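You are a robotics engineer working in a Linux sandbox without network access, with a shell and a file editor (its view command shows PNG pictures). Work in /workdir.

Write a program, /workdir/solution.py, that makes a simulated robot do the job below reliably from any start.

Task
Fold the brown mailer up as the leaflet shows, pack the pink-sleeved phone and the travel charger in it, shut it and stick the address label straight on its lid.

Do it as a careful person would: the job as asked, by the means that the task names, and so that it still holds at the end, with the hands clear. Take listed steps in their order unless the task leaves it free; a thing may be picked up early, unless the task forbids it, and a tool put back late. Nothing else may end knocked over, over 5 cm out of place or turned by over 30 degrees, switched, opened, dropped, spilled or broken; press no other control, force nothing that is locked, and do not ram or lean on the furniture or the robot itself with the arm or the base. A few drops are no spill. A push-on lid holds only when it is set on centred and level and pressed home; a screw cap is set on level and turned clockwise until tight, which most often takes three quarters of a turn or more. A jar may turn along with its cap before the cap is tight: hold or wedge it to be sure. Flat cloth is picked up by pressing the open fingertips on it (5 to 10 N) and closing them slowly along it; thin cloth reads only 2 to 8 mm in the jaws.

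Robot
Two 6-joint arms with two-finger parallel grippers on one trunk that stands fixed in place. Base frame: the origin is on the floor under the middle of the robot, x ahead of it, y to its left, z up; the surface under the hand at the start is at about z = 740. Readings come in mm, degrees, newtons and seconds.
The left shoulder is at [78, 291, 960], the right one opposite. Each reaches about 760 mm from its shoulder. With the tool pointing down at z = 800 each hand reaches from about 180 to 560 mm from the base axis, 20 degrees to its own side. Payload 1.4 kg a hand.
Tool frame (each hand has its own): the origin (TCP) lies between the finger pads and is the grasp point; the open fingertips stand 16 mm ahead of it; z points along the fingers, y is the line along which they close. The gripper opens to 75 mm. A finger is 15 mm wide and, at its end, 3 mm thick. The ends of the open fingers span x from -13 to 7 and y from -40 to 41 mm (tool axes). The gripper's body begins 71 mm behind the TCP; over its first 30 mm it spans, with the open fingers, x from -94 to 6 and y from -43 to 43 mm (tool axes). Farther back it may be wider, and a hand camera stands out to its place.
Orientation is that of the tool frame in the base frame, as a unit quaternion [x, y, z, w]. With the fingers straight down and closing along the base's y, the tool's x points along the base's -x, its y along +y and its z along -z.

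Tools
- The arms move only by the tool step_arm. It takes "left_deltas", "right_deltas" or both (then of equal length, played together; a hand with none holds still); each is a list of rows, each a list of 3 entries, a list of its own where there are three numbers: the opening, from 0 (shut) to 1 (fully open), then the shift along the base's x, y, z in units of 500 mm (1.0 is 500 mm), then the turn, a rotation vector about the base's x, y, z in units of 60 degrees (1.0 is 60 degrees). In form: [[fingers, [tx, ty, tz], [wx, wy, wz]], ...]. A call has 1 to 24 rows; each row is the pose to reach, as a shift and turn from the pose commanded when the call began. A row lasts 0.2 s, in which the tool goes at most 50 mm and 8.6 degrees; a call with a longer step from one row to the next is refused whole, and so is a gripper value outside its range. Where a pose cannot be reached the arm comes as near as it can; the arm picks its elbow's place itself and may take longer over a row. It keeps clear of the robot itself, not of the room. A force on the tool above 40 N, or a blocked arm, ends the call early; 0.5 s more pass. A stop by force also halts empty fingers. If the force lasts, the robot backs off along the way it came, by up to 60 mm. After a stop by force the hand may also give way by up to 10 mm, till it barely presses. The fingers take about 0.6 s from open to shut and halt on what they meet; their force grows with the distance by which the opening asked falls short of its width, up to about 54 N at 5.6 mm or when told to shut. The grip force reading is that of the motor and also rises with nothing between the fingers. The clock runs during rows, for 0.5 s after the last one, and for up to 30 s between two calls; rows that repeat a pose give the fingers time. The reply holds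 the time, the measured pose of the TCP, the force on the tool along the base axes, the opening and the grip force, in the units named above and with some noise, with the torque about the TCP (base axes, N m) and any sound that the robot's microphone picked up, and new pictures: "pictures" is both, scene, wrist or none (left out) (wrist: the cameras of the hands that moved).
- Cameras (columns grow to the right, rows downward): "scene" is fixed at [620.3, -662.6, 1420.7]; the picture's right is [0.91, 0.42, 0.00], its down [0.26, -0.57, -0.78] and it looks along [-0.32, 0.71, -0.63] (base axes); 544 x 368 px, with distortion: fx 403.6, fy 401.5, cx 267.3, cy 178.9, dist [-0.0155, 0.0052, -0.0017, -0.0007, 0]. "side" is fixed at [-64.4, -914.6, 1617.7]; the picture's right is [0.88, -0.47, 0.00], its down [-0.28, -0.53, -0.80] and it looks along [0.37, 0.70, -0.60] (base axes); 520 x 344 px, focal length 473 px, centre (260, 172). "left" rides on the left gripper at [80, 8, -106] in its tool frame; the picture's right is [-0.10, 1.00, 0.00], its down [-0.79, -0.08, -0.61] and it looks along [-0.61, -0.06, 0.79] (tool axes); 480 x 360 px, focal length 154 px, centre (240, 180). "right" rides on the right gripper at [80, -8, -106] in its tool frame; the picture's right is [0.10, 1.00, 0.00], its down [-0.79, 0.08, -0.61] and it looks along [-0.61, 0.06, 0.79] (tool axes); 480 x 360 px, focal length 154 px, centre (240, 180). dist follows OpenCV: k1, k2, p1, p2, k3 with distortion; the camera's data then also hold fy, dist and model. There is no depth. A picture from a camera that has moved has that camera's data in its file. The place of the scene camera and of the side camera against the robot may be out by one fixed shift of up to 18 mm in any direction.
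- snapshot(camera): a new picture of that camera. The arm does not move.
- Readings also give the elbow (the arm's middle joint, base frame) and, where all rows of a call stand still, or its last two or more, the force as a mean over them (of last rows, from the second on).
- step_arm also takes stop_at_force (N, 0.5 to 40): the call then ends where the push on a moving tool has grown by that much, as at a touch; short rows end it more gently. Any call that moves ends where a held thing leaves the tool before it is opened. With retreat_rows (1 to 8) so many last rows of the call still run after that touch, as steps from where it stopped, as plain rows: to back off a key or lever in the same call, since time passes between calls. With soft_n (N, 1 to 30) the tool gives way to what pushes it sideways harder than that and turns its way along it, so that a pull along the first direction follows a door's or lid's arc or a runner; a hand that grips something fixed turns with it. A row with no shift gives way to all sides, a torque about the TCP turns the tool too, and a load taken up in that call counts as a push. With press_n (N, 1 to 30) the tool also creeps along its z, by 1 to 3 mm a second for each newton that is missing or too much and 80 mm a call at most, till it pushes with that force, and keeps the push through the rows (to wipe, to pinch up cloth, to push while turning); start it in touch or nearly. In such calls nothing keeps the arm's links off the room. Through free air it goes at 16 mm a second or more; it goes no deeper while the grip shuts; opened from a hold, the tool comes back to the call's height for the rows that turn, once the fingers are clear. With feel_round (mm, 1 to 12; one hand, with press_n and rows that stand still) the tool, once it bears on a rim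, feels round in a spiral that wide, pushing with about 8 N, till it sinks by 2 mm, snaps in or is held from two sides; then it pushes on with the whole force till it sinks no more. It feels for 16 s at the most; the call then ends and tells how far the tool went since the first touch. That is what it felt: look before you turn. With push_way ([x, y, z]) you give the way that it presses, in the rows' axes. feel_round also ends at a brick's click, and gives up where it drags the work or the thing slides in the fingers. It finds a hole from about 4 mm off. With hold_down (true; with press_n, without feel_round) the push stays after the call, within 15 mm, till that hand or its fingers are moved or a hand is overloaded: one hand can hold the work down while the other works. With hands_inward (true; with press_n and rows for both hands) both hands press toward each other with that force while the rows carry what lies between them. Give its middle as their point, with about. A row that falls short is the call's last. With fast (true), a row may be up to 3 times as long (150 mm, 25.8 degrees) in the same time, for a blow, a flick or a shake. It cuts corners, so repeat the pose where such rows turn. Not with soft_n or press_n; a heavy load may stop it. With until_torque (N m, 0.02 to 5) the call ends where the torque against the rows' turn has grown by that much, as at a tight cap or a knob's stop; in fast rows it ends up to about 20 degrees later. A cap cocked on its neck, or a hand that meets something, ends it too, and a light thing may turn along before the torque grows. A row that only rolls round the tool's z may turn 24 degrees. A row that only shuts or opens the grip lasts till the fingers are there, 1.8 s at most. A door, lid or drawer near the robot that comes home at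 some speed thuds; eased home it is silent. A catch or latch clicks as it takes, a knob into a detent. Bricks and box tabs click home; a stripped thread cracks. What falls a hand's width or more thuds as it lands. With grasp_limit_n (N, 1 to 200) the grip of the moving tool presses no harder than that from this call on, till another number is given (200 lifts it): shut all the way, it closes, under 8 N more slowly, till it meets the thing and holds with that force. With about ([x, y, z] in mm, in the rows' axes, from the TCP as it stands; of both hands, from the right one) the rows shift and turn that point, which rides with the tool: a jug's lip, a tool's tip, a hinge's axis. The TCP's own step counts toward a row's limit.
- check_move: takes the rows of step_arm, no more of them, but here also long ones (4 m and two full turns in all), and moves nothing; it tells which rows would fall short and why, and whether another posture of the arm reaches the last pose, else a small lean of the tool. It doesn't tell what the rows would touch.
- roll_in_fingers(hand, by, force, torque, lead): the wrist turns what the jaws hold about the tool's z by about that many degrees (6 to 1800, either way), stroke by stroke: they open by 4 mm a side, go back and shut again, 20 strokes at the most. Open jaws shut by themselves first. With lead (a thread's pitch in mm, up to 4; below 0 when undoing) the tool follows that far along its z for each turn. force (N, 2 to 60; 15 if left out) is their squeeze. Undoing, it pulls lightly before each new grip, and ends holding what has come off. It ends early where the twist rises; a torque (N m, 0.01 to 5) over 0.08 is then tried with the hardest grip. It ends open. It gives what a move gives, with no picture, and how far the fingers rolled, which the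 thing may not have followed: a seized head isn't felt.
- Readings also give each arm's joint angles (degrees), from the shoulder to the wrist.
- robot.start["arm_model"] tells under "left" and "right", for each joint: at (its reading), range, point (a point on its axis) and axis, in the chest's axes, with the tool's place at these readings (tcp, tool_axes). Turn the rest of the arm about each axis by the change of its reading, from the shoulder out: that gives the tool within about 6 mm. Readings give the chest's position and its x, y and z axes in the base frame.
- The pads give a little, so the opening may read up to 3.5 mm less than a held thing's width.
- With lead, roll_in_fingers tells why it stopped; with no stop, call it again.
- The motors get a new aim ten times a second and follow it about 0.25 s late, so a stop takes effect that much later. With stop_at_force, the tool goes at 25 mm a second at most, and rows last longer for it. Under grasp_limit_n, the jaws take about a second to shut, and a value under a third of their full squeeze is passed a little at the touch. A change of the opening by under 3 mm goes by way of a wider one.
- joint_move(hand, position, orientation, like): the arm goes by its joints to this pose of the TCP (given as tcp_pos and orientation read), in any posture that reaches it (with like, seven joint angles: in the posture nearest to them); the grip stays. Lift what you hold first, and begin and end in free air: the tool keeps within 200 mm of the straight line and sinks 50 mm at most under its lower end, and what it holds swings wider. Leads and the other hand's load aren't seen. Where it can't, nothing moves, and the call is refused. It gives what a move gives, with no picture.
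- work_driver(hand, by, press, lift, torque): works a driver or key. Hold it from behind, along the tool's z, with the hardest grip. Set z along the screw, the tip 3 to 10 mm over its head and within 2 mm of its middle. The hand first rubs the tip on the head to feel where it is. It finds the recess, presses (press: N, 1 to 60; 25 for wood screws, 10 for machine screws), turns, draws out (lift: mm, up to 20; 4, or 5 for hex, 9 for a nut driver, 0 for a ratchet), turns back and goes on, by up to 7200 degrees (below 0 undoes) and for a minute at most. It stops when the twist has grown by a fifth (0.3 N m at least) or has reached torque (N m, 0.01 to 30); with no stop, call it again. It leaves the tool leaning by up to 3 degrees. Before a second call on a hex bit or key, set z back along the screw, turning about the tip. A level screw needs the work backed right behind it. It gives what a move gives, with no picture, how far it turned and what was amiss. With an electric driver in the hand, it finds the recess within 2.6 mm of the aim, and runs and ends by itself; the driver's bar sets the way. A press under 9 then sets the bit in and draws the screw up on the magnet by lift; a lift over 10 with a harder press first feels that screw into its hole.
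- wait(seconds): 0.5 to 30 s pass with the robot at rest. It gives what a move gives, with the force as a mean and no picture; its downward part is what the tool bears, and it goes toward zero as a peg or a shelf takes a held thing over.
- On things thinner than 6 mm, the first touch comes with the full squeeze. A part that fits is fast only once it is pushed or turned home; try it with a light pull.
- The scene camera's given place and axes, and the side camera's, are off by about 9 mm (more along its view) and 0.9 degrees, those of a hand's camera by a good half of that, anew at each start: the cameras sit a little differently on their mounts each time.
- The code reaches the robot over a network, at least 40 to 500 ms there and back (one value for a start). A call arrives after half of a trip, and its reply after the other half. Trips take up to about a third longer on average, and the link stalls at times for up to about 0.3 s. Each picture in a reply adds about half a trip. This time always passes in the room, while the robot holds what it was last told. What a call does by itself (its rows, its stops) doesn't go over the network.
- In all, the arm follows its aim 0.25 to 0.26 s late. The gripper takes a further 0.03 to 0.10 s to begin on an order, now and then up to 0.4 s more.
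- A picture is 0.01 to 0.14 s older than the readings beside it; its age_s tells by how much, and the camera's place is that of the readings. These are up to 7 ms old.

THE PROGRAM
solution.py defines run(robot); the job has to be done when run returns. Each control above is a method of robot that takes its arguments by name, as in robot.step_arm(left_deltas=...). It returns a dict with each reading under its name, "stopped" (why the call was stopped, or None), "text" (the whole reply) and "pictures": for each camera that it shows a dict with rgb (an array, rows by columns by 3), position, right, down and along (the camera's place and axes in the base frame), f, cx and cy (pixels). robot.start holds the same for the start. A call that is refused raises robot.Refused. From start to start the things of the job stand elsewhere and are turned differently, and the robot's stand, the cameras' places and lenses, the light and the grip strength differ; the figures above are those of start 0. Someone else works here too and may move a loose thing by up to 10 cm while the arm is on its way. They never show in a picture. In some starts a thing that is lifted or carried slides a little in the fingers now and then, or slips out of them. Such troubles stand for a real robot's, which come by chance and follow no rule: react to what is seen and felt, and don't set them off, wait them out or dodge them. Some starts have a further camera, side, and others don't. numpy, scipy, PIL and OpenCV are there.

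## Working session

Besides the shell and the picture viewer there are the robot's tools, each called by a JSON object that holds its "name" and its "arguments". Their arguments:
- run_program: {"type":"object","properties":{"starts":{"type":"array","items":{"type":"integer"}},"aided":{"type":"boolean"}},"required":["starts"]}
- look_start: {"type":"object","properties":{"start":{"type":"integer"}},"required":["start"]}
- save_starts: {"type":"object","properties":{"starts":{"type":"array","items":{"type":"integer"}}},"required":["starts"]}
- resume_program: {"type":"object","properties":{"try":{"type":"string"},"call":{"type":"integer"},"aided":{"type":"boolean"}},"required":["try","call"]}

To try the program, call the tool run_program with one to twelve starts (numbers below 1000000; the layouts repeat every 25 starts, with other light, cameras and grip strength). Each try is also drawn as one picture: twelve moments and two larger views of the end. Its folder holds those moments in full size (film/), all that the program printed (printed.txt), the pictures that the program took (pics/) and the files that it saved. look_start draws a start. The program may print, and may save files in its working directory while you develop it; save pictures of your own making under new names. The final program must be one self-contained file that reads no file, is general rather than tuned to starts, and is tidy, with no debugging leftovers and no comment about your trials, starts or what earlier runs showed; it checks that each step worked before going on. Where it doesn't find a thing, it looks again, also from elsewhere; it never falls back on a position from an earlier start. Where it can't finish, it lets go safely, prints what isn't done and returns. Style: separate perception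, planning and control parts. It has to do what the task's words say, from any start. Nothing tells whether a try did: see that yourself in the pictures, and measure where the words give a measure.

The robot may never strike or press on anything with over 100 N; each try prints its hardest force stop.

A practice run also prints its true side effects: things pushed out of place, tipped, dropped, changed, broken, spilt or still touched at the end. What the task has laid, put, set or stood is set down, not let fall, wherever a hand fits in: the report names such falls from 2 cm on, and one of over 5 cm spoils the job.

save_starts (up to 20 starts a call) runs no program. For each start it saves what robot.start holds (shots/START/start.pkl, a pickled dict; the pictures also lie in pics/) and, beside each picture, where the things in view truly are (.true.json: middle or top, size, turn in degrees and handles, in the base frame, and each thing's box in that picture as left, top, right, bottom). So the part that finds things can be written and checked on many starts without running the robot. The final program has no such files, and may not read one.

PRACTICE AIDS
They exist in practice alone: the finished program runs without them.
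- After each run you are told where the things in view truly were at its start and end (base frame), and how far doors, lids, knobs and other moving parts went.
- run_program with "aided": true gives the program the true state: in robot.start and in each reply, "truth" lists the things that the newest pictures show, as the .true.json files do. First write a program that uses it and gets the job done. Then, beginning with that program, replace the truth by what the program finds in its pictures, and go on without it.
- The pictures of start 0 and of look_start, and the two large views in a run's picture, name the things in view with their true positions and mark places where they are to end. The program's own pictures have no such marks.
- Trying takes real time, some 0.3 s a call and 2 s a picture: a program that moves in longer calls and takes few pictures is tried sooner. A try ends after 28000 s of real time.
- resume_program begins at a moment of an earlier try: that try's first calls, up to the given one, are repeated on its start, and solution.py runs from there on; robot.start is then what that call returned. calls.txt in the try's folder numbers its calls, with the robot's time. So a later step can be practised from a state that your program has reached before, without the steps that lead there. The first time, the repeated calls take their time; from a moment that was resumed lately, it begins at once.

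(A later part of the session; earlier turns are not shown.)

View /workdir/v/m0.png

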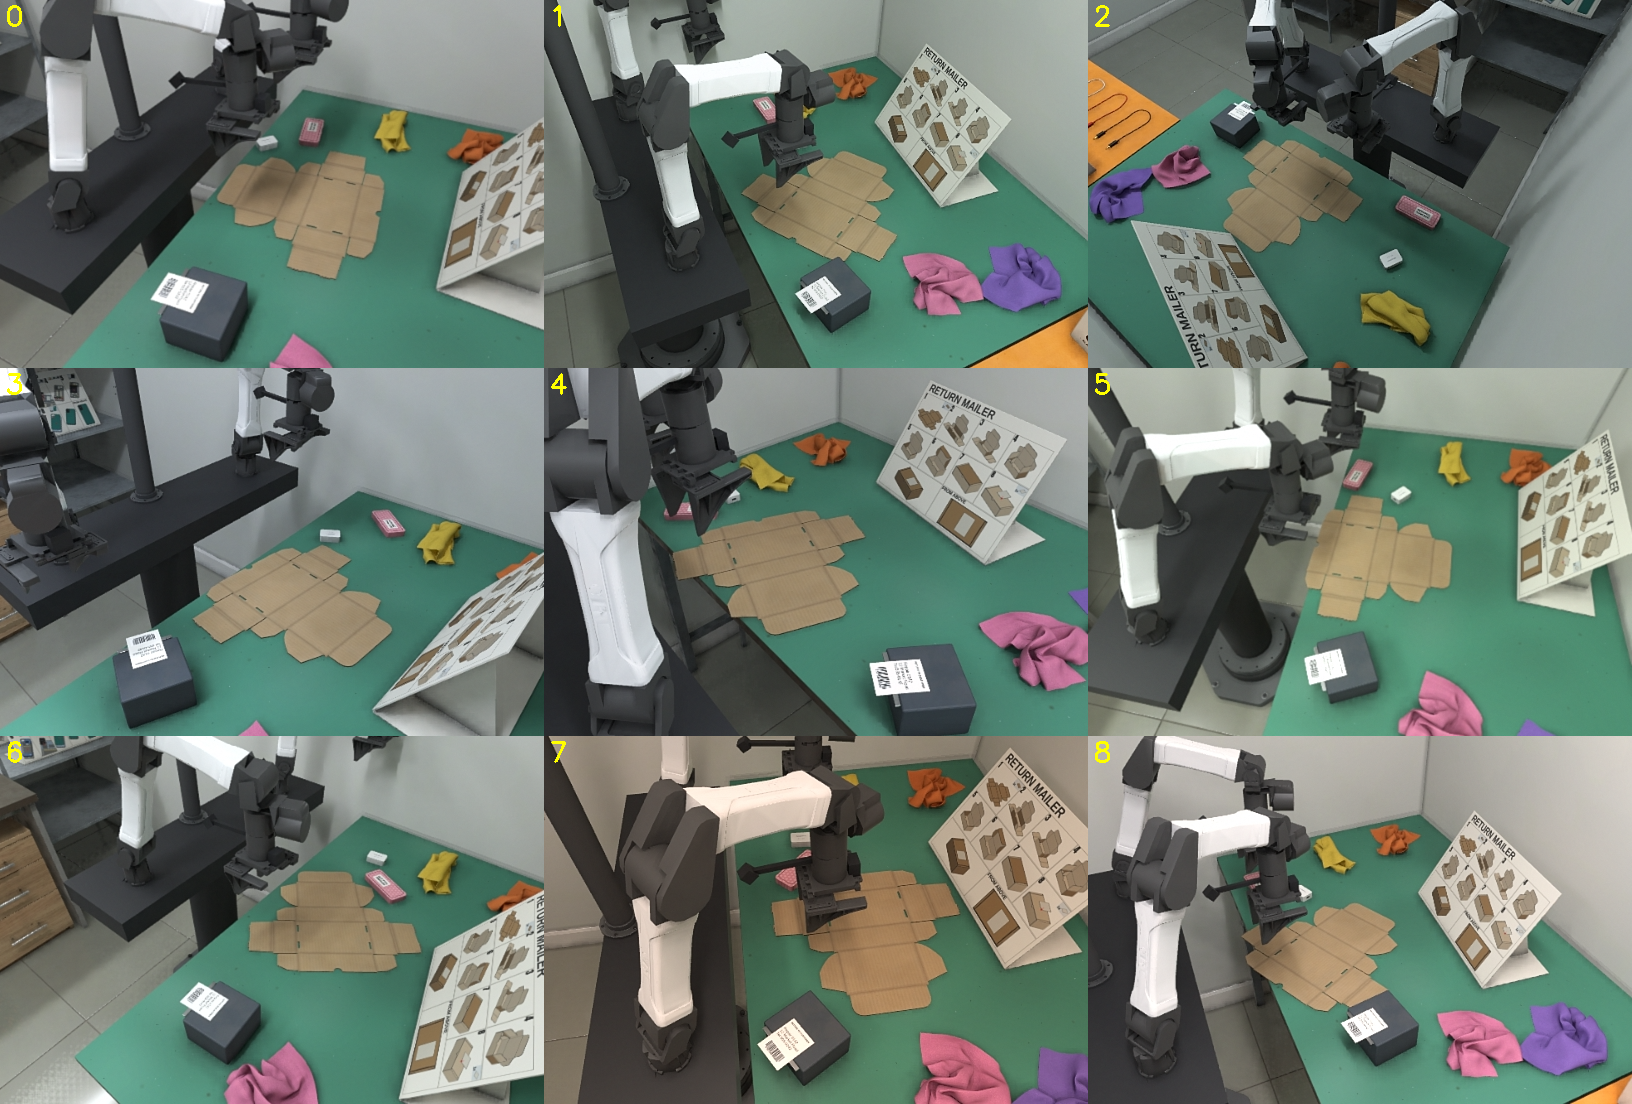

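View /workdir/v/m1.png

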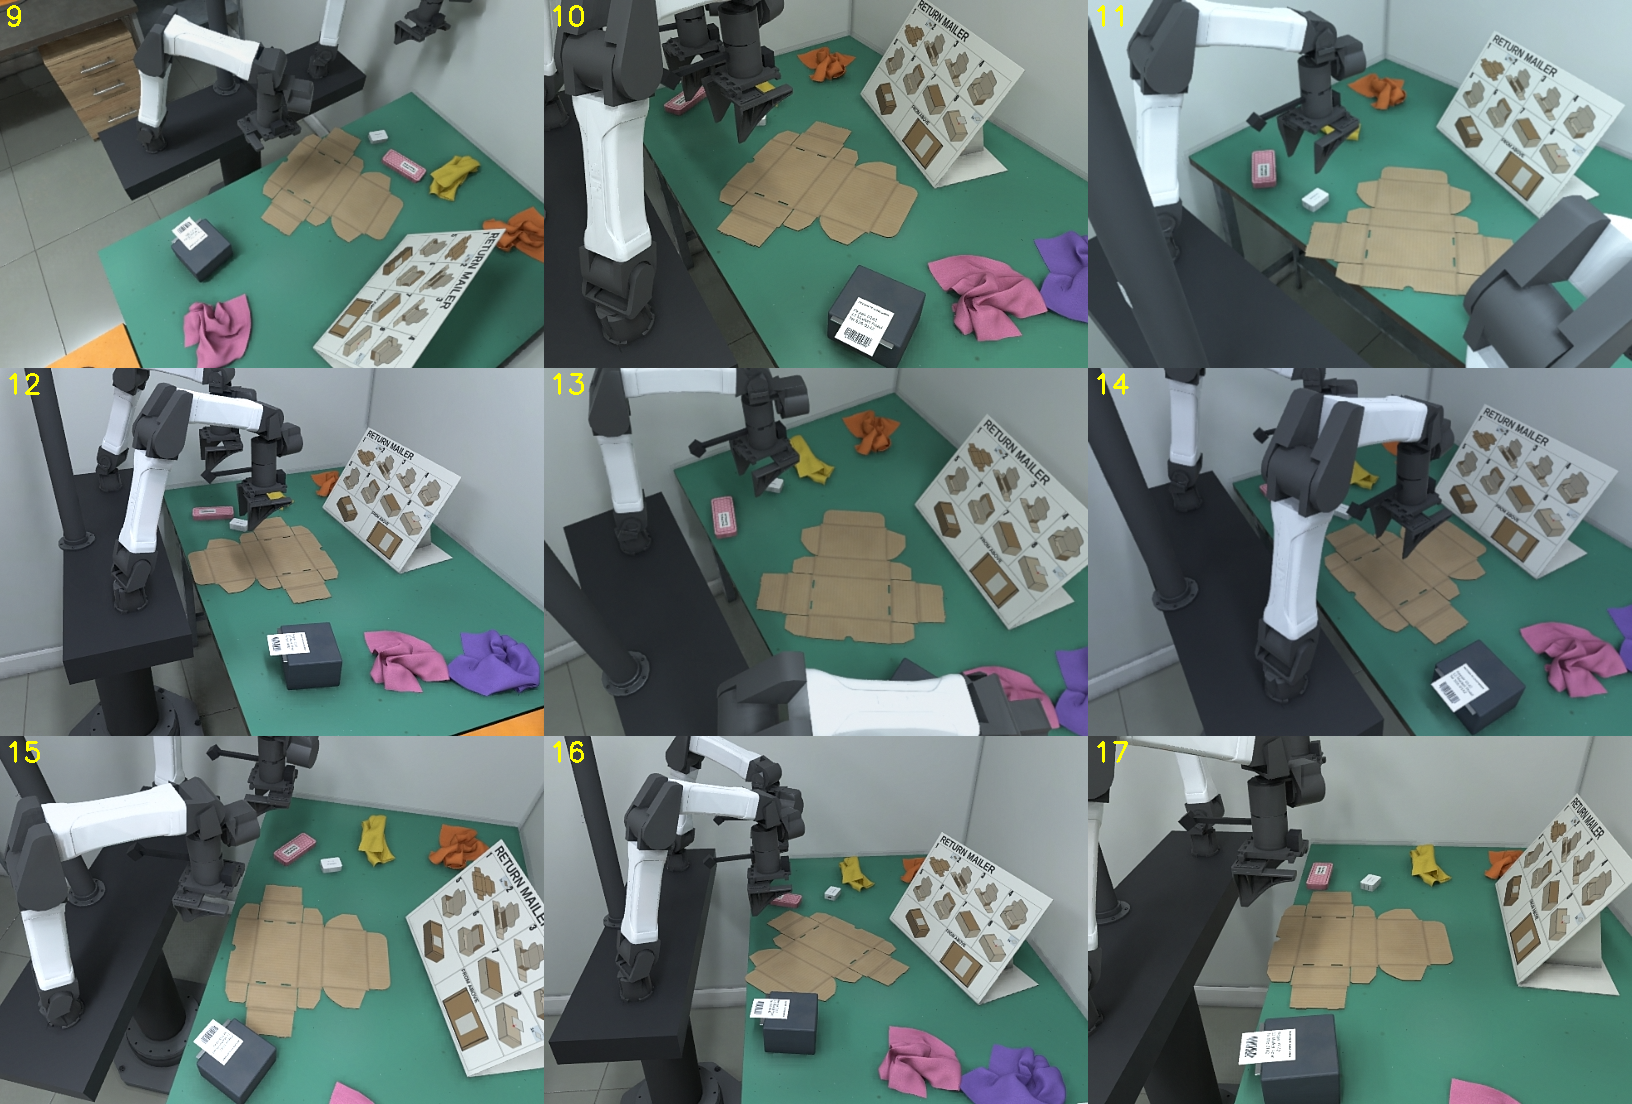

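View /workdir/v/m2.png

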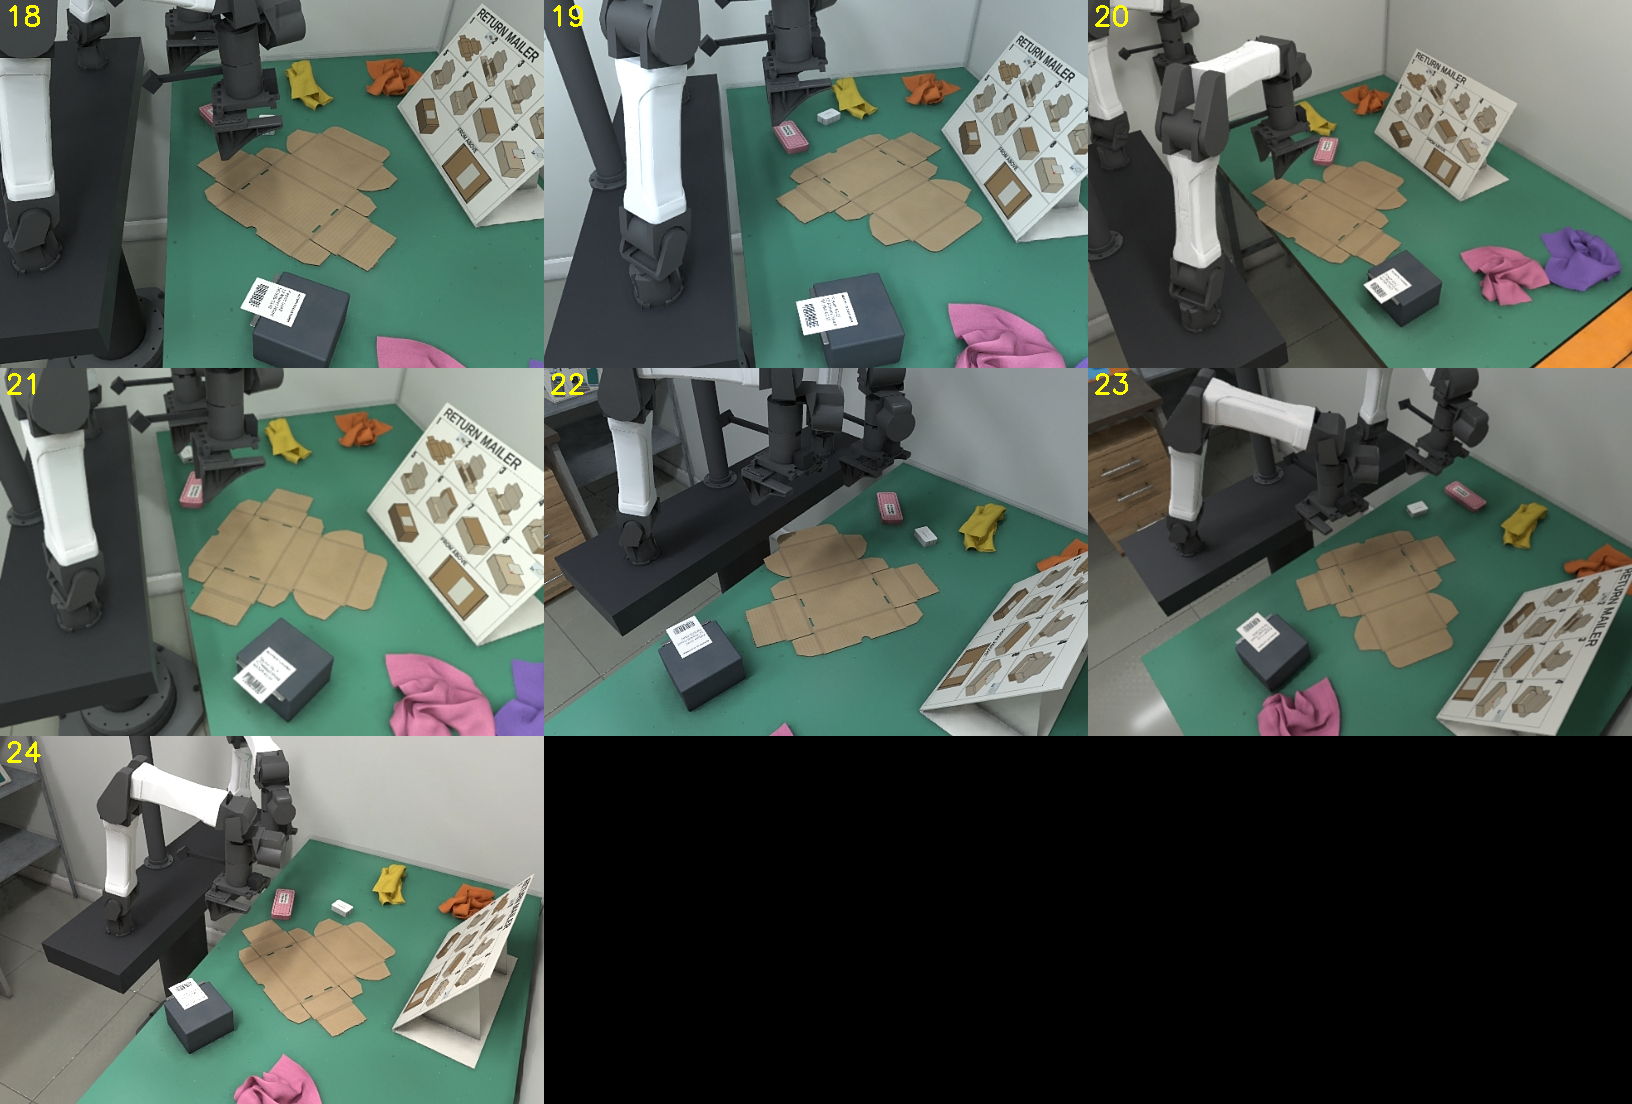

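```bash
cd /workdir; cat > geo.py <<'E'
import numpy as np, cv2, pickle, json, glob
def ray(c,u,v):
    x=(u-c['cx'])/c['f']; y=(v-c['cy'])/c.get('fy',c['f'])
    d=np.array(c['right'])*x+np.array(c['down'])*y+np.array(c['along'])
    return d/np.linalg.norm(d)
def hit(c,u,v,z):
    d=ray(c,u,v);p=np.array(c['position']);return p+d*(z-p[2])/d[2]
def proj(c,P):
    P=np.asarray(P,float)-np.array(c['position'])
    z=P@np.array(c['along']);x=P@np.array(c['right'])/z;y=P@np.array(c['down'])/z
    if 'dist' in c:
        k1,k2,p1,p2,k3=c['dist'];r2=x*x+y*y;g=1+k1*r2+k2*r2*r2+k3*r2**3
        x,y=x*g+2*p1*x*y+p2*(r2+2*x*x),y*g+p1*(r2+2*y*y)+2*p2*x*y
    return np.stack([c['cx']+c['f']*x,c['cy']+c.get('fy',c['f'])*y],-1)
def load(s): return pickle.load(open(f'shots/{s}/start.pkl','rb'))
def truth(s):
    seen={}
    for f in sorted(glob.glob(f'shots/{s}/pics/*.true.json')):
        for t in json.load(open(f))['things']: seen.setdefault(t['name'],t)
    return seen
def top(c,x0=100,x1=1100,y0=-700,y1=700,res=1.5,z=741):
    xs=np.arange(x1,x0,-res);ys=np.arange(y1,y0,-res)
    X,Y=np.meshgrid(xs,ys,indexing='ij')
    uv=proj(c,np.stack([X,Y,X*0+z],-1)).astype(np.float32)
    return cv2.remap(c['rgb'],uv[...,0],uv[...,1],cv2.INTER_CUBIC)
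E
python3 -c "
from geo import *
ims=[]
for s in [0,4,9,13]:
    d=load(s); t=top(d['pictures']['side'],res=2)[...,::-1].copy()
    for x in range(200,1100,100):
        cv2.line(t,(0,(1100-x)//2),(700,(1100-x)//2),(0,255,255),1);cv2.putText(t,str(x),(0,(1100-x)//2),0,0.4,(0,255,255))
    for y in range(-600,700,200):
        cv2.line(t,((700-y)//2,0),((700-y)//2,500),(0,255,255),1);cv2.putText(t,str(y),((700-y)//2,495),0,0.4,(0,255,255))
    ims.append(t)
cv2.imwrite('v/a.png',np.vstack([np.hstack(ims[:2]),np.hstack(ims[2:])]))
for s in range(25):
    d=load(s); print(s,d['chest position'],d['left_tcp_pos'],d['right_tcp_pos'],d['pictures']['scene']['position'],d['pictures']['scene']['f'],d['pictures']['scene']['rgb'].shape,d['pictures']['side']['position'],d['pictures']['left']['f'],d['pictures']['right']['f'])
"
```

```text
0 [0.1, -0.0, 960.0] [286.2, 172.1, 1017.7] [265.5, -60.6, 956.3] [ 620.3 -662.6 1420.7] 403.6 (368, 544, 3) [ -64.4 -914.6 1617.7] 153.6 153.6
1 [0.1, 0.2, 960.0] [297.8, 406.0, 955.2] [292.0, -264.8, 1003.9] [   18.1 -1017.5  1741.4] 501.3 (368, 544, 3) [ 832.9  363.4 1698.5] 153.6 153.6
2 [0.0, -0.1, 960.0] [292.1, 161.4, 991.8] [322.9, -83.1, 956.1] [ 806.8  495.7 1661.5] 337.1 (368, 544, 3) [ -826.3 -1409.5  2059.7] 153.6 153.6
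3 [0.1, -0.1, 960.0] [281.3, 184.3, 1014.8] [290.7, -414.3, 989.1] [ 900.4 -596.6 1391. ] 425.7 (368, 544, 3) [-182.  -914.9 2128.4] 153.6 153.6
4 [-0.0, 0.0, 960.0] [325.6, 223.0, 981.6] [259.9, -82.1, 1015.2] [  35.9 -671.4 1414. ] 479.6 (368, 544, 3) [ 934.3 -730.1 1415. ] 153.6 153.6
5 [-0.1, 0.0, 959.9] [325.9, 223.1, 992.3] [269.3, -37.1, 956.7] [ 574.1 -559.1 1621.7] 383.3 (368, 544, 3) [ 419.1  339.6 1818.5] 153.6 153.6
6 [-0.1, 0.0, 960.0] [270.4, 456.1, 999.1] [364.8, -219.4, 956.3] [ 835.6 -738.8 1549. ] 407.9 (368, 544, 3) [   38.6 -1310.1  2020.5] 153.6 153.6
7 [-0.1, 0.0, 960.0] [322.1, 231.1, 956.3] [313.1, -113.6, 956.4] [ 242.6 -615.5 1585. ] 455.0 (368, 544, 3) [ 853.1 -329.1 1615.6] 153.6 153.6
8 [-0.1, -0.0, 960.0] [355.3, 171.4, 956.7] [318.0, -102.2, 956.8] [ 170.8 -951.9 1661.8] 501.3 (368, 544, 3) [ 821.4 -637.8 1478.9] 153.6 153.6
9 [-0.1, -0.1, 960.0] [205.1, 510.2, 1017.4] [268.0, -53.5, 976.4] [ 806.6 -362.3 1712.1] 367.5 (368, 544, 3) [  384.5 -1023.6  1689.7] 153.6 153.6
10 [0.1, 0.1, 960.2] [309.4, 122.5, 956.4] [314.8, -110.4, 992.0] [  64.3 -760.2 1458.7] 476.0 (368, 544, 3) [ 878.1 -527.4 1667. ] 153.6 153.6
11 [-0.0, -0.0, 960.0] [353.0, 231.8, 956.0] [296.3, -404.2, 953.8] [-130.  -377.3 1537.4] 501.3 (368, 544, 3) [ 705.3 -701.2 1537.9] 153.6 153.6
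12 [0.0, -0.0, 960.0] [316.7, 107.5, 988.2] [352.4, -177.6, 956.2] [   46.  -1184.9  1533. ] 501.3 (368, 544, 3) [ -198.8 -1866.9  2076.4] 153.6 153.6
13 [0.0, 0.1, 960.0] [325.6, 222.9, 1001.4] [286.2, -421.7, 953.5] [ 110.4 -448.1 1694.5] 466.7 (368, 544, 3) [ 867.5 -271.9 1693.2] 153.6 153.6
14 [0.0, -0.1, 959.8] [310.0, 122.7, 956.4] [347.3, -186.2, 956.2] [ -34.7 -670.7 1475.1] 415.5 (368, 544, 3) [ 838.9 -669.7 1471. ] 153.6 153.6
15 [0.1, -0.1, 960.1] [316.6, 235.1, 1003.4] [263.4, -67.3, 993.4] [ 535.  -588.2 1656.3] 429.7 (368, 544, 3) [   44.2 -1334.4  1852.8] 153.6 153.6
16 [0.1, -0.1, 960.0] [306.7, 129.5, 956.6] [313.3, -106.9, 956.3] [  360.6 -1147.7  1581.1] 501.3 (368, 544, 3) [ -213.5 -1330.3  1785.8] 153.6 153.6
17 [0.0, -0.2, 959.8] [277.7, 276.2, 1016.9] [268.1, -51.6, 956.2] [ 477.8 -749.9 1351.5] 462.6 (368, 544, 3) [ -559.1 -1021.5  1705.3] 153.6 153.6
18 [0.1, 0.1, 960.0] [269.1, 49.8, 982.6] [351.0, -175.3, 957.6] [ 347.9 -791.7 1426. ] 481.2 (368, 544, 3) [ 729.8  359.5 1611.5] 153.6 153.6
19 [-0.1, -0.1, 960.2] [291.2, 163.4, 1004.2] [263.6, -68.8, 1010.2] [ 205.6 -762.5 1399.1] 459.7 (368, 544, 3) [ -437.  -1151.5  1800.5] 153.6 153.6
20 [-0.0, 0.1, 960.2] [272.4, 455.1, 955.3] [308.8, -124.1, 1002.8] [ -59.5 -933.1 1629.5] 501.3 (368, 544, 3) [ 637.  -557.5 1670.9] 153.6 153.6
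21 [0.1, 0.0, 960.0] [266.3, 59.4, 956.7] [286.3, -172.5, 1000.6] [ 241.  -833.6 1457.3] 463.3 (368, 544, 3) [  121.8 -1433.   1891.6] 153.6 153.6
22 [0.1, -0.1, 959.8] [304.5, 138.7, 956.4] [256.6, -95.9, 1018.8] [ 778.6 -570.1 1488.2] 420.0 (368, 544, 3) [ -11.7 -614.2 1487.2] 153.6 153.6
23 [0.1, -0.1, 959.9] [308.8, 246.6, 982.5] [270.1, -43.5, 956.1] [ 785.2 -401.4 1599.4] 386.1 (368, 544, 3) [ 231.7   85.8 1843.8] 153.6 153.6
24 [0.0, -0.0, 960.1] [268.9, 49.6, 956.6] [322.3, -227.9, 978.8] [ 829.8 -995.7 1682.7] 501.3 (368, 544, 3) [ 191.4  399.7 1609.6] 153.6 153.6
```

View /workdir/v/a.png

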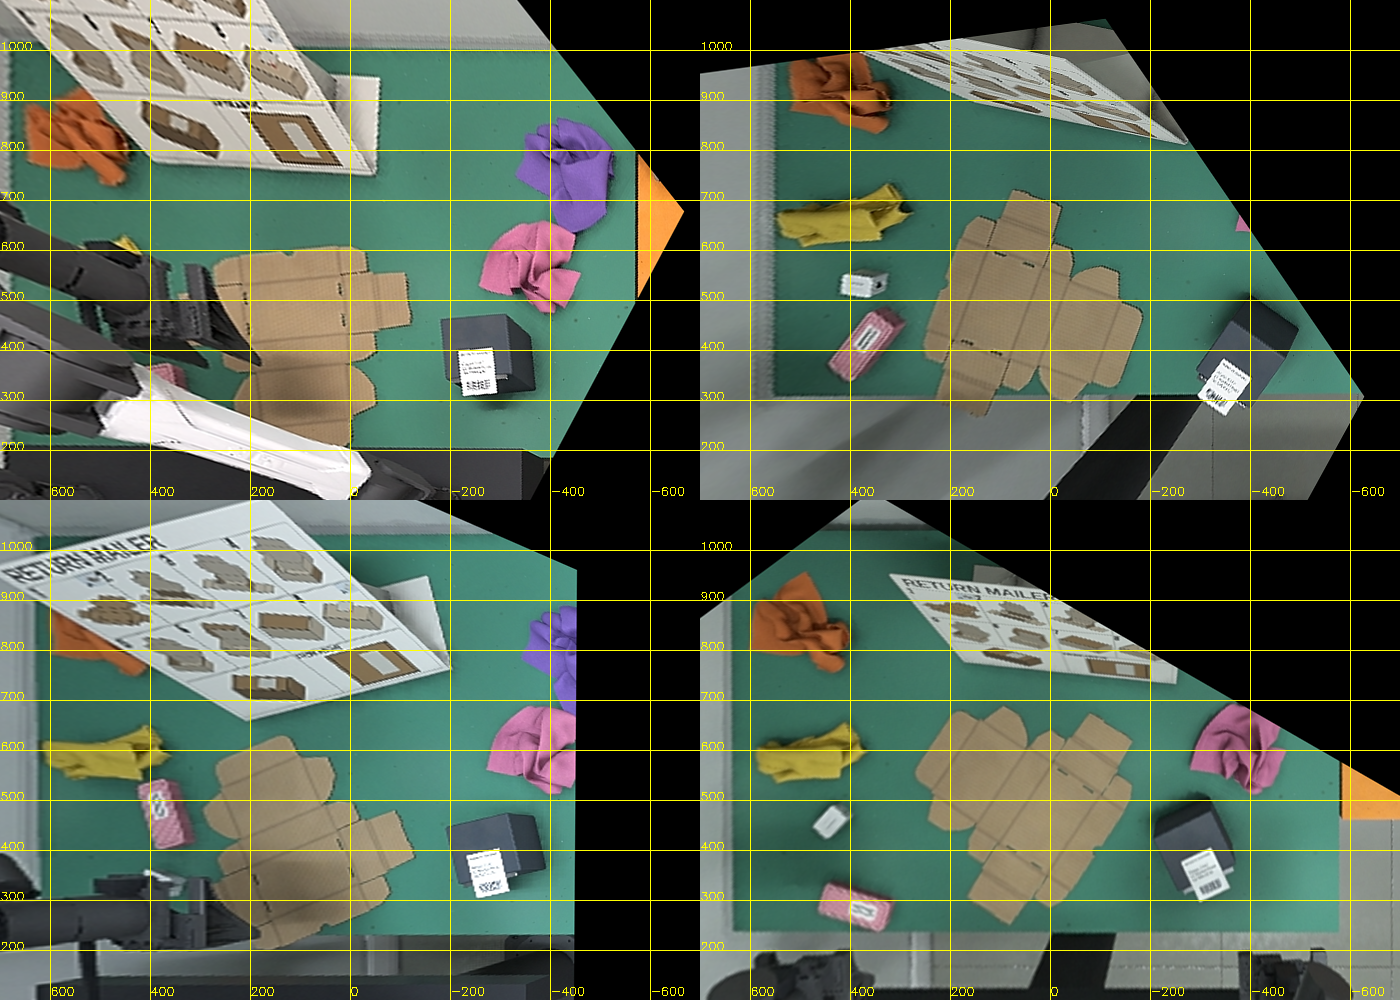

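```bash
cd /workdir; cat > solution.py <<'E'
import numpy as np, cv2
from scipy.spatial.transform import Rotation as Rot
DOWN=Rot.from_quat([0,1,0,0])
class Arm:
    def __init__(s,robot,name):
        s.r=robot;s.n=name;s.p=np.array(robot.start[name+'_tcp_pos']);s.R=Rot.from_quat(robot.start[name+'_orientation']);s.g=1
    def go(s,p,R,g=None,step=40,**kw):
        g=s.g if g is None else g
        p=np.array(p,float)
        rv=(R*s.R.inv()).as_rotvec(degrees=True)
        n=int(max(1,np.ceil(np.linalg.norm(p-s.p)/step),np.ceil(np.linalg.norm(rv)/8)))
        rows=[[g,list((p-s.p)*(i+1)/n/500),list(rv*(i+1)/n/60)] for i in range(n)]
        o=s.r.step_arm(**{s.n+'_deltas':rows},**kw)
        s.p,s.R,s.g=p,R,g
        print(o['text'])
        return o
def run(robot):
    L=Arm(robot,'left');R=Arm(robot,'right')
    R.go([300,-300,1000],DOWN)
    for p,t in [([620,250,1000],45),([680,270,960],45),([680,170,960],45),([680,70,960],45),([660,270,880],40),([660,170,880],40),([660,70,880],40),([620,170,810],30)]:
        o=L.go(p,Rot.from_euler('y',-t,degrees=True)*DOWN,pictures='wrist')
    L.go([400,170,1000],DOWN)
E
```

```text
(no output)
```

{"name": "run_program", "arguments": {"starts": [0]}}

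```text
start 0: the program ran to its end; ended at 16 s after 10 calls; force stops 0; side effects: none; picture: runs/003_start0/film.png
truly, at the start (base frame, mm): brown mailer middle [465.0, 80.0, 741.0], turned 96.0 degrees; pink-sleeved phone middle [312.0, 358.0, 748.0], turned 101.0 degrees; brown mailer inside top [461.0, 80.0, 743.0], turned 96.0 degrees; travel charger middle [215.0, 243.0, 749.0], turned 48.0 degrees; address label middle [313.0, -327.0, 815.0], turned -85.0 degrees; brown mailer left lid wing middle [308.0, -46.0, 741.0], turned to 0.0 degrees (shut 90.0, open 0.0); brown mailer tuck flap middle [217.0, 53.0, 741.0], turned to -0.0 degrees (shut 90.0, open 0.0); brown mailer lid middle [297.0, 62.0, 741.0], turned to -0.0 degrees (shut 90.0, open 0.0); brown mailer left back ear middle [395.0, -48.0, 741.0], turned to 0.0 degrees (shut 90.0, open 0.0); brown mailer back wall middle [380.0, 71.0, 741.0], turned to -0.0 degrees (shut 90.0, open 0.0); brown mailer right lid wing middle [284.0, 170.0, 741.0], turned to 0.0 degrees (shut 90.0, open 0.0); brown mailer right back ear middle [369.0, 190.0, 741.0], turned to 0.0 degrees (shut 90.0, open 0.0); brown mailer left outer wall middle [479.0, -46.0, 741.0], turned to -0.0 degrees (shut 90.0, open 0.0); brown mailer left wall top middle [483.0, -79.0, 741.0], turned to 0.0 degrees (shut 90.0, open 0.0); brown mailer left inner wall middle [486.0, -110.0, 741.0], turned to 0.0 degrees (shut 90.0, open 0.0); brown mailer right outer wall middle [452.0, 207.0, 741.0], turned to -0.0 degrees (shut 90.0, open 0.0)
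truly, at the end (base frame, mm): brown mailer middle [465.0, 80.0, 741.0], turned 96.0 degrees; pink-sleeved phone middle [312.0, 358.0, 748.0], turned 101.0 degrees; brown mailer inside top [461.0, 80.0, 743.0], turned 96.0 degrees; travel charger middle [215.0, 243.0, 749.0], turned 48.0 degrees; address label middle [313.0, -327.0, 815.0], turned -85.0 degrees; label feeder middle [356.0, -323.0, 777.0], turned -85.0 degrees; brown mailer right inner wall middle [445.0, 271.0, 741.0], turned to 0.0 degrees (shut 90.0, open 0.0); brown mailer right wall top middle [448.0, 239.0, 741.0], turned to 0.0 degrees (shut 90.0, open 0.0); brown mailer right back ear middle [369.0, 190.0, 741.0], turned to 0.0 degrees (shut 90.0, open 0.0); brown mailer right outer wall middle [452.0, 207.0, 741.0], turned to -0.0 degrees (shut 90.0, open 0.0); brown mailer right lid wing middle [284.0, 170.0, 741.0], turned to 0.0 degrees (shut 90.0, open 0.0); brown mailer right front ear middle [536.0, 209.0, 741.0], turned to -0.0 degrees (shut 90.0, open 0.0); brown mailer back wall middle [380.0, 71.0, 741.0], turned to -0.0 degrees (shut 90.0, open 0.0); yellow screen cloth middle [534.0, 471.0, 760.0]; brown mailer lid middle [297.0, 62.0, 741.0], turned to -0.0 degrees (shut 90.0, open 0.0); brown mailer front wall middle [550.0, 90.0, 741.0], turned to 0.0 degrees (shut 90.0, open 0.0)
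truly, parts that move: brown mailer left lid wing turns from 90 (shut) to 0 (open) degrees: 0 at the start, 0 to 0 on the way, 0 at the end; brown mailer tuck flap turns from 90 (shut) to 0 (open) degrees: -0 at the start, -0 to -0 on the way, -0 at the end; brown mailer lid turns from 90 (shut) to 0 (open) degrees: -0 at the start, -0 to -0 on the way, -0 at the end; brown mailer left back ear turns from 90 (shut) to 0 (open) degrees: 0 at the start, 0 to 0 on the way, 0 at the end; brown mailer back wall turns from 90 (shut) to 0 (open) degrees: -0 at the start, -0 to -0 on the way, -0 at the end; brown mailer right lid wing turns from 90 (shut) to 0 (open) degrees: 0 at the start, 0 to 0 on the way, 0 at the end; brown mailer right back ear turns from 90 (shut) to 0 (open) degrees: 0 at the start, 0 to 0 on the way, 0 at the end; brown mailer left outer wall turns from 90 (shut) to 0 (open) degrees: -0 at the start, -0 to -0 on the way, -0 at the end
8.1, 79.2, 90.4, 0.1]
right_elbow: [92.0, -299.4, 1223.6]
left joints allow a turn about the tool's z of: [120.0, -110.0]
chest position: [0.1, -0.0, 960.0]
chest axes: [[1.0, 0.0, 0.0], [0.0, 1.0, 0.0], [0.0, 0.0, 1.0]]
t: 12.2
left_tcp_pos: [656.3, 168.2, 877.7]
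left_orientation: [0.002, 0.938, -0.001, 0.345]
left_force: [-3.5, 0.2, 0.3]
left_wrist_torque: [-0.03, -0.05, -0.02]
left_finger_gap: 75.1
left_grip_force: 0.0
left_joint angles: [14.2, 56.3, 0.0, 51.2, 33.0, 99.0, 10.7]
left_elbow: [293.2, 243.8, 1108.9]
right_tcp_pos: [300.1, -302.0, 997.9]
right_orientation: [0.003, 1.0, -0.004, 0.003]
right_force: [-0.4, -0.1, -0.9]
right_wrist_torque: [0.01, -0.03, 0.0]
right_finger_gap: 75.1
right_grip_force: 0.0
right_joint angles: [-0.2, 2.3, 0.0, 98.1, 79.2, 90.4, 0.1]
right_elbow: [92.0, -299.4, 1223.6]
left joints allow a turn about the tool's z of: [130.0, -110.0]
chest position: [0.1, -0.0, 960.0]
chest axes: [[1.0, 0.0, 0.0], [0.0, 1.0, 0.0], [0.0, 0.0, 1.0]]
t: 13.5
left_tcp_pos: [617.7, 264.4, 806.8]
left_orientation: [-0.001, 0.966, -0.001, 0.259]
left_force: [3.3, -0.4, -0.1]
left_wrist_torque: [-0.01, 0.03, -0.03]
left_finger_gap: 75.1
left_grip_force: 0.0
left_joint angles: [4.0, 54.8, 0.0, 66.3, 28.9, 91.9, 3.6]
left_elbow: [297.4, 283.3, 1114.2]
right_tcp_pos: [300.1, -302.0, 997.9]
right_orientation: [0.003, 1.0, -0.004, 0.003]
right_force: [-1.4, 0.7, 0.1]
right_wrist_torque: [-0.02, -0.02, -0.04]
right_finger_gap: 75.1
right_grip_force: 0.2
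right_joint angles: [-0.2, 2.3, 0.0, 98.1, 79.2, 90.4, 0.1]
right_elbow: [92.0, -299.4, 1223.6]
left joints allow a turn about the tool's z of: [120.0, -110.0]
chest position: [0.1, -0.0, 960.0]
chest axes: [[1.0, 0.0, 0.0], [0.0, 1.0, 0.0], [0.0, 0.0, 1.0]]
t: 15.7
left_tcp_pos: [396.3, 267.3, 994.9]
left_orientation: [-0.001, 1.0, 0.002, -0.003]
left_force: [-1.1, 0.2, -0.9]
left_wrist_torque: [0.03, -0.02, -0.01]
left_finger_gap: 75.1
left_grip_force: 0.0
left_joint angles: [5.0, 25.5, 0.0, 69.9, 85.0, 90.2, 5.1]
left_elbow: [193.5, 289.2, 1196.4]
right_tcp_pos: [300.2, -302.0, 997.9]
right_orientation: [0.003, 1.0, -0.004, 0.003]
right_force: [-0.1, 0.2, 0.4]
right_wrist_torque: [-0.03, -0.02, 0.0]
right_finger_gap: 75.1
right_grip_force: 0.0
right_joint angles: [-0.2, 2.3, 0.0, 98.1, 79.2, 90.4, 0.1]
right_elbow: [92.0, -299.4, 1223.6]
left joints allow a turn about the tool's z of: [130.0, -110.0]
chest position: [0.1, -0.0, 960.0]
chest axes: [[1.0, 0.0, 0.0], [0.0, 1.0, 0.0], [0.0, 0.0, 1.0]]
```

```bash
cd /workdir; ls runs/003_start0 runs/003_start0/*/; cat runs/003_start0/calls.txt | cut -c1-250; grep -v -E "^(right_|chest|left_wrist|left_fing|left_grip|left_elbow)" runs/003_start0/printed.txt | head -70
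```

```text
runs/003_start0:
calls.txt
film
film.png
pics
printed.txt
solution.py

runs/003_start0/film/:
00_0s.png
01_0s.png
02_6s.png
03_6s.png
04_6s.png
05_6s.png
06_11s.png
07_11s.png
08_11s.png
09_11s.png
10_16s.png
11_16s.png

runs/003_start0/pics/:
000_left.json
000_left.png
000_right.json
000_right.png
000_scene.json
000_scene.png
000_side.json
000_side.png
002_left.json
002_left.png
003_left.json
003_left.png
005_left.json
005_left.png
006_left.json
006_left.png
007_left.json
007_left.png
008_left.json
008_left.png
010_left.json
010_left.png
011_left.json
011_left.png
1 2.3 s step_arm
2 4.7 s step_arm
3 5.7 s step_arm
4 7.0 s step_arm
5 7.7 s step_arm
6 9.8 s step_arm
7 10.9 s step_arm
8 12.2 s step_arm
9 13.5 s step_arm
10 15.7 s step_arm
t: 2.3
left_tcp_pos: [286.3, 172.1, 1017.7]
left_orientation: [0.0, 1.0, -0.003, 0.0]
left_force: [-0.5, 0.6, 0.0]
left_joint angles: [25.2, 6.3, 0.0, 89.4, 84.2, 89.7, 25.2]
right joints allow a turn about the tool's z of: [120.0, -120.0]
t: 4.7
left_tcp_pos: [618.2, 249.2, 999.7]
left_orientation: [-0.001, 0.925, 0.0, 0.38]
left_force: [-3.6, -0.3, -2.0]
left_joint angles: [6.1, 35.3, 0.0, 62.5, 37.7, 94.4, 4.5]
left joints allow a turn about the tool's z of: [120.0, -110.0]
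t: 5.7
left_tcp_pos: [679.3, 270.1, 962.7]
left_orientation: [-0.001, 0.924, 0.0, 0.383]
left_force: [-2.2, -0.3, -0.3]
left_joint angles: [3.2, 54.0, 0.0, 38.6, 42.4, 92.3, 2.4]
left joints allow a turn about the tool's z of: [120.0, -110.0]
t: 7.0
left_tcp_pos: [678.0, 174.8, 955.8]
left_orientation: [0.002, 0.926, -0.001, 0.378]
left_force: [-1.7, 1.2, 0.1]
left_joint angles: [13.2, 66.2, 0.0, 16.1, 54.0, 99.0, 9.3]
left hand out of reach, approached as far as the arm can: row 3 (row 3: the arm is stretched; short by 6.0 mm and 0.0 degrees)
left joints allow a turn about the tool's z of: [130.0, -110.0]
t: 7.7
left_tcp_pos: [676.9, 166.6, 956.4]
left_orientation: [0.001, 0.925, 0.002, 0.38]
left_force: [-0.6, 0.3, 0.2]
left_joint angles: [14.2, 66.0, 0.0, 16.4, 53.7, 100.0, 10.0]
left hand out of reach, approached as far as the arm can: row 1 (row 1: the arm is stretched; short by 22.0 mm and 0.0 degrees)
left joints allow a turn about the tool's z of: [130.0, -110.0]
t: 9.8
left_tcp_pos: [656.8, 364.3, 879.7]
left_orientation: [0.0, 0.939, 0.001, 0.345]
left_force: [-4.3, -0.6, -1.7]
left_joint angles: [-7.0, 52.0, 0.0, 58.9, 28.9, 85.6, -5.3]
left joints allow a turn about the tool's z of: [110.0, -120.0]
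t: 10.9
left_tcp_pos: [654.5, 265.2, 870.5]
left_orientation: [0.002, 0.941, 0.001, 0.338]
left_force: [-1.4, 0.1, -0.3]
left_joint angles: [3.8, 51.8, 0.0, 60.9, 27.8, 92.4, 2.7]
left joints allow a turn about the tool's z of: [120.0, -110.0]
t: 12.2
left_tcp_pos: [656.3, 168.2, 877.7]
left_orientation: [0.002, 0.938, -0.001, 0.345]
left_force: [-3.5, 0.2, 0.3]
left_joint angles: [14.2, 56.3, 0.0, 51.2, 33.0, 99.0, 10.7]
left joints allow a turn about the tool's z of: [130.0, -110.0]
t: 13.5
left_tcp_pos: [617.7, 264.4, 806.8]
left_orientation: [-0.001, 0.966, -0.001, 0.259]
left_force: [3.3, -0.4, -0.1]
left_joint angles: [4.0, 54.8, 0.0, 66.3, 28.9, 91.9, 3.6]
left joints allow a turn about the tool's z of: [120.0, -110.0]
t: 15.7
left_tcp_pos: [396.3, 267.3, 994.9]
left_orientation: [-0.001, 1.0, 0.002, -0.003]
left_force: [-1.1, 0.2, -0.9]
left_joint angles: [5.0, 25.5, 0.0, 69.9, 85.0, 90.2, 5.1]
left joints allow a turn about the tool's z of: [130.0, -110.0]
```

```bash
cd /workdir; python3 -c "
import cv2,numpy as np
ims=[cv2.resize(cv2.imread(f'runs/003_start0/pics/{n:03d}_left.png')[:260],None,fx=2,fy=2,interpolation=cv2.INTER_CUBIC) for n in [2,3,5,7,8,10]]
cv2.imwrite('v/a.png',np.vstack([np.hstack(ims[i:i+2]) for i in (0,2,4)]))
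"
```

```text
(no output)
```

View /workdir/v/a.png

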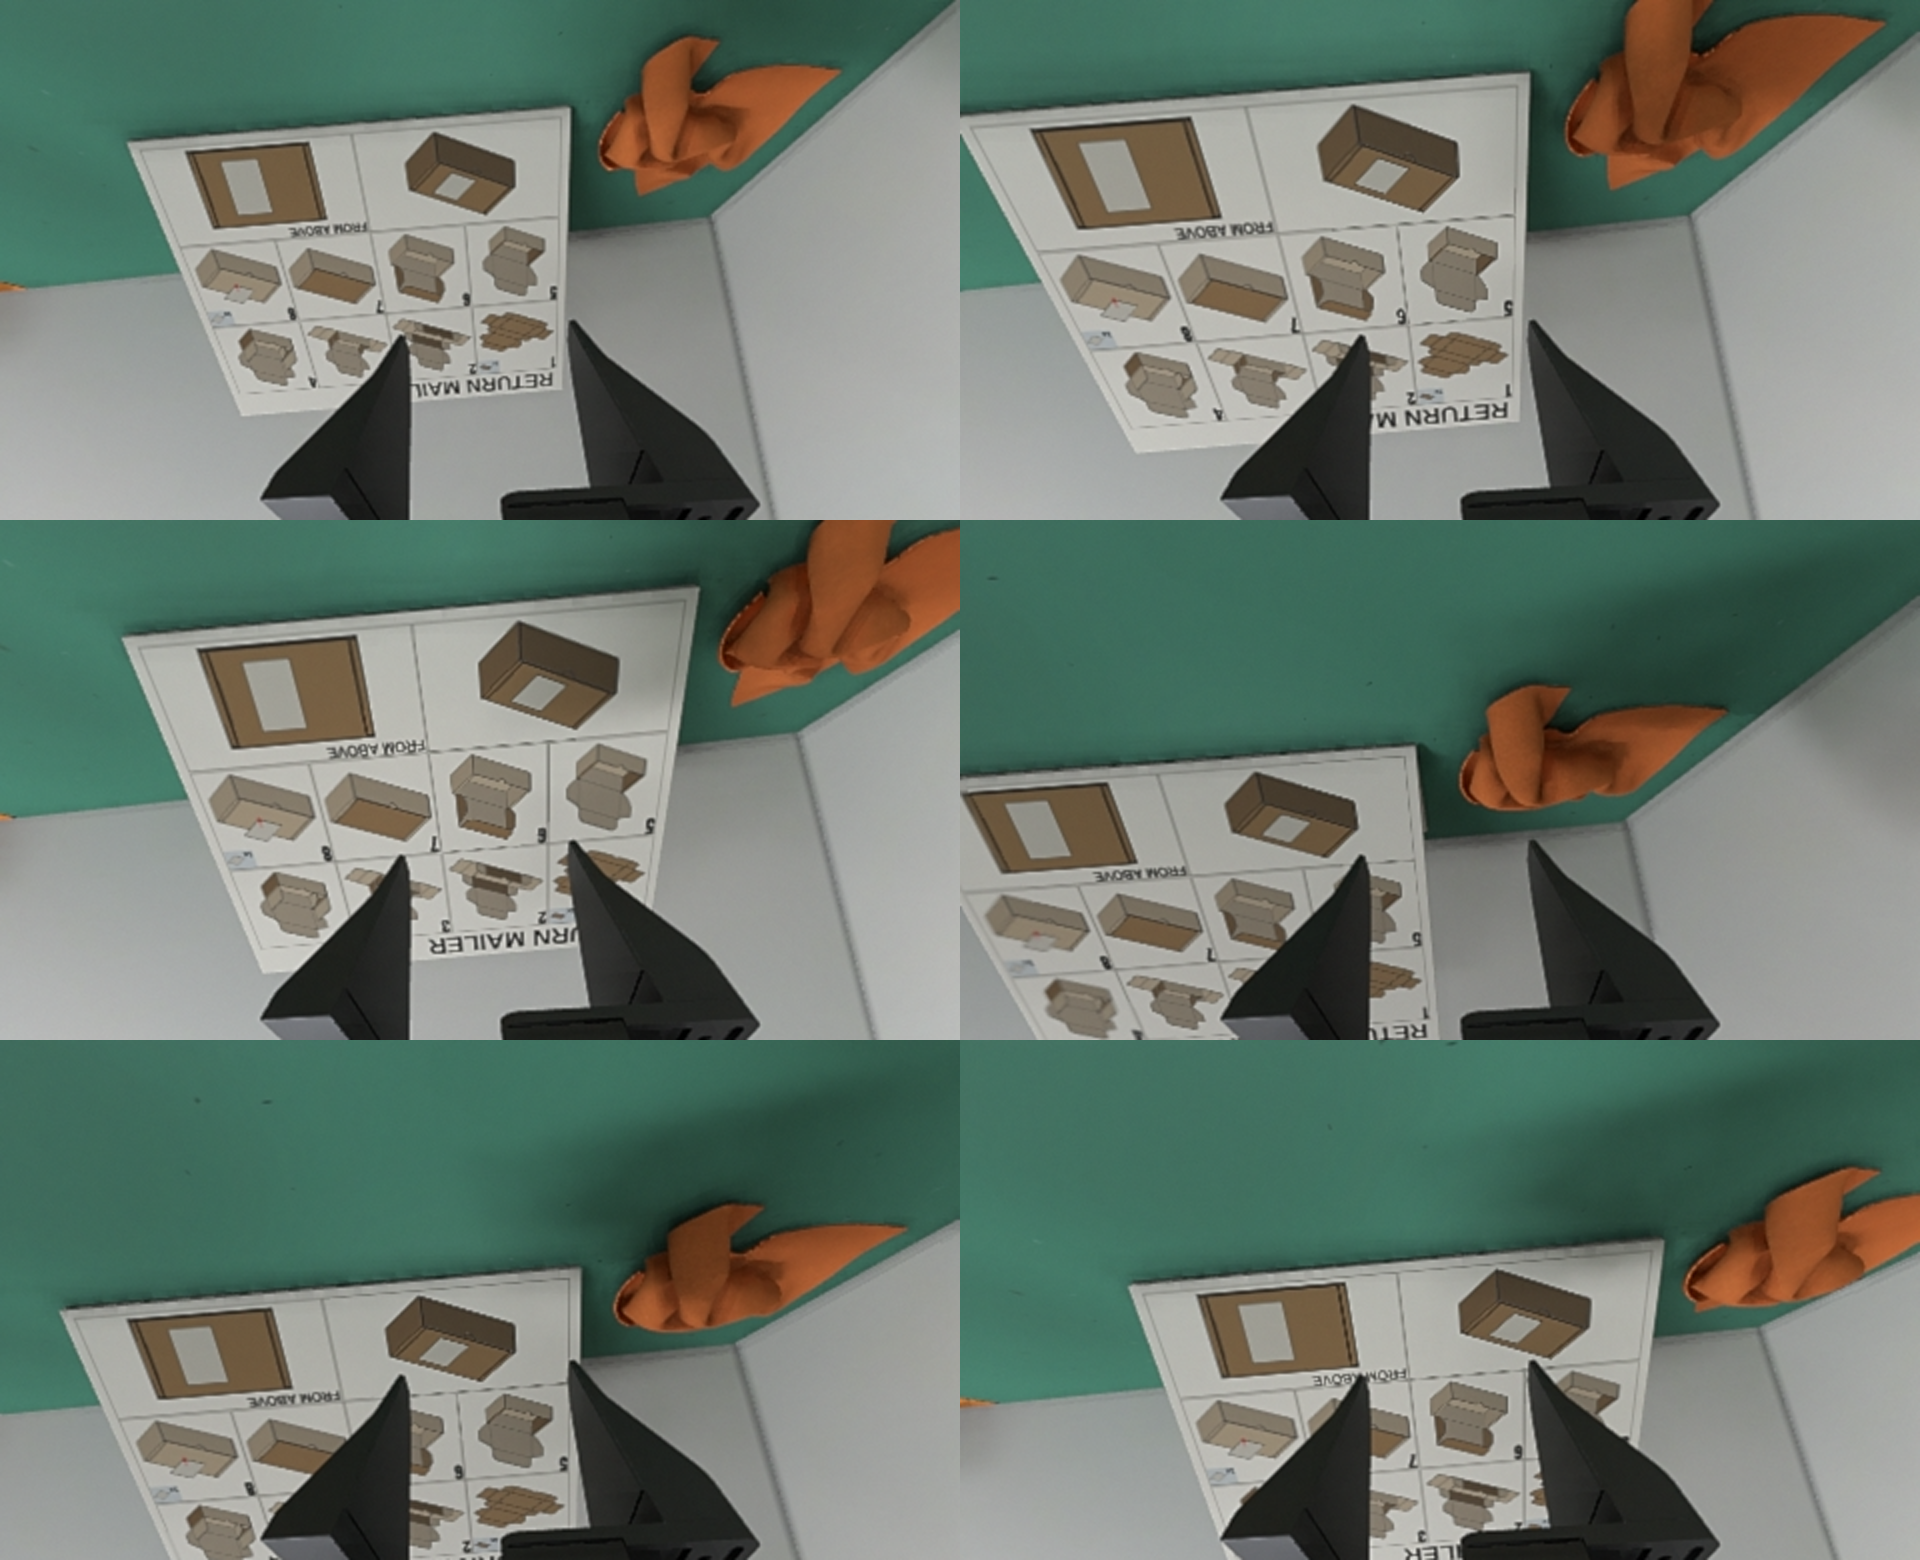

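```bash
cd /workdir; python3 - <<'E'
s=open('solution.py').read()
s=s[:s.index('def run')].replace("print(o['text'])","print(o[s.n+'_tcp_pos'],[l for l in o['text'].split('\\n') if 'reach' in l])")+'''def run(robot):
    L=Arm(robot,'left');R=Arm(robot,'right')
    R.go([300,-300,1000],DOWN)
    for p,t in [([620,300,1040],60),([760,340,1030],75),([780,340,1010],75),([780,290,1010],75),([780,240,1010],75),([770,190,1010],75),([760,140,1010],75),([740,90,980],70),([740,90,930],65),([750,190,930],65),([750,290,930],65),([750,340,930],65),([620,300,1000],60)]:
        o=L.go(p,Rot.from_euler('y',-t,degrees=True)*DOWN,pictures='wrist')
    L.go([400,170,1000],DOWN)
'''
open('solution.py','w').write(s)
E
```

```text
(no output)
```

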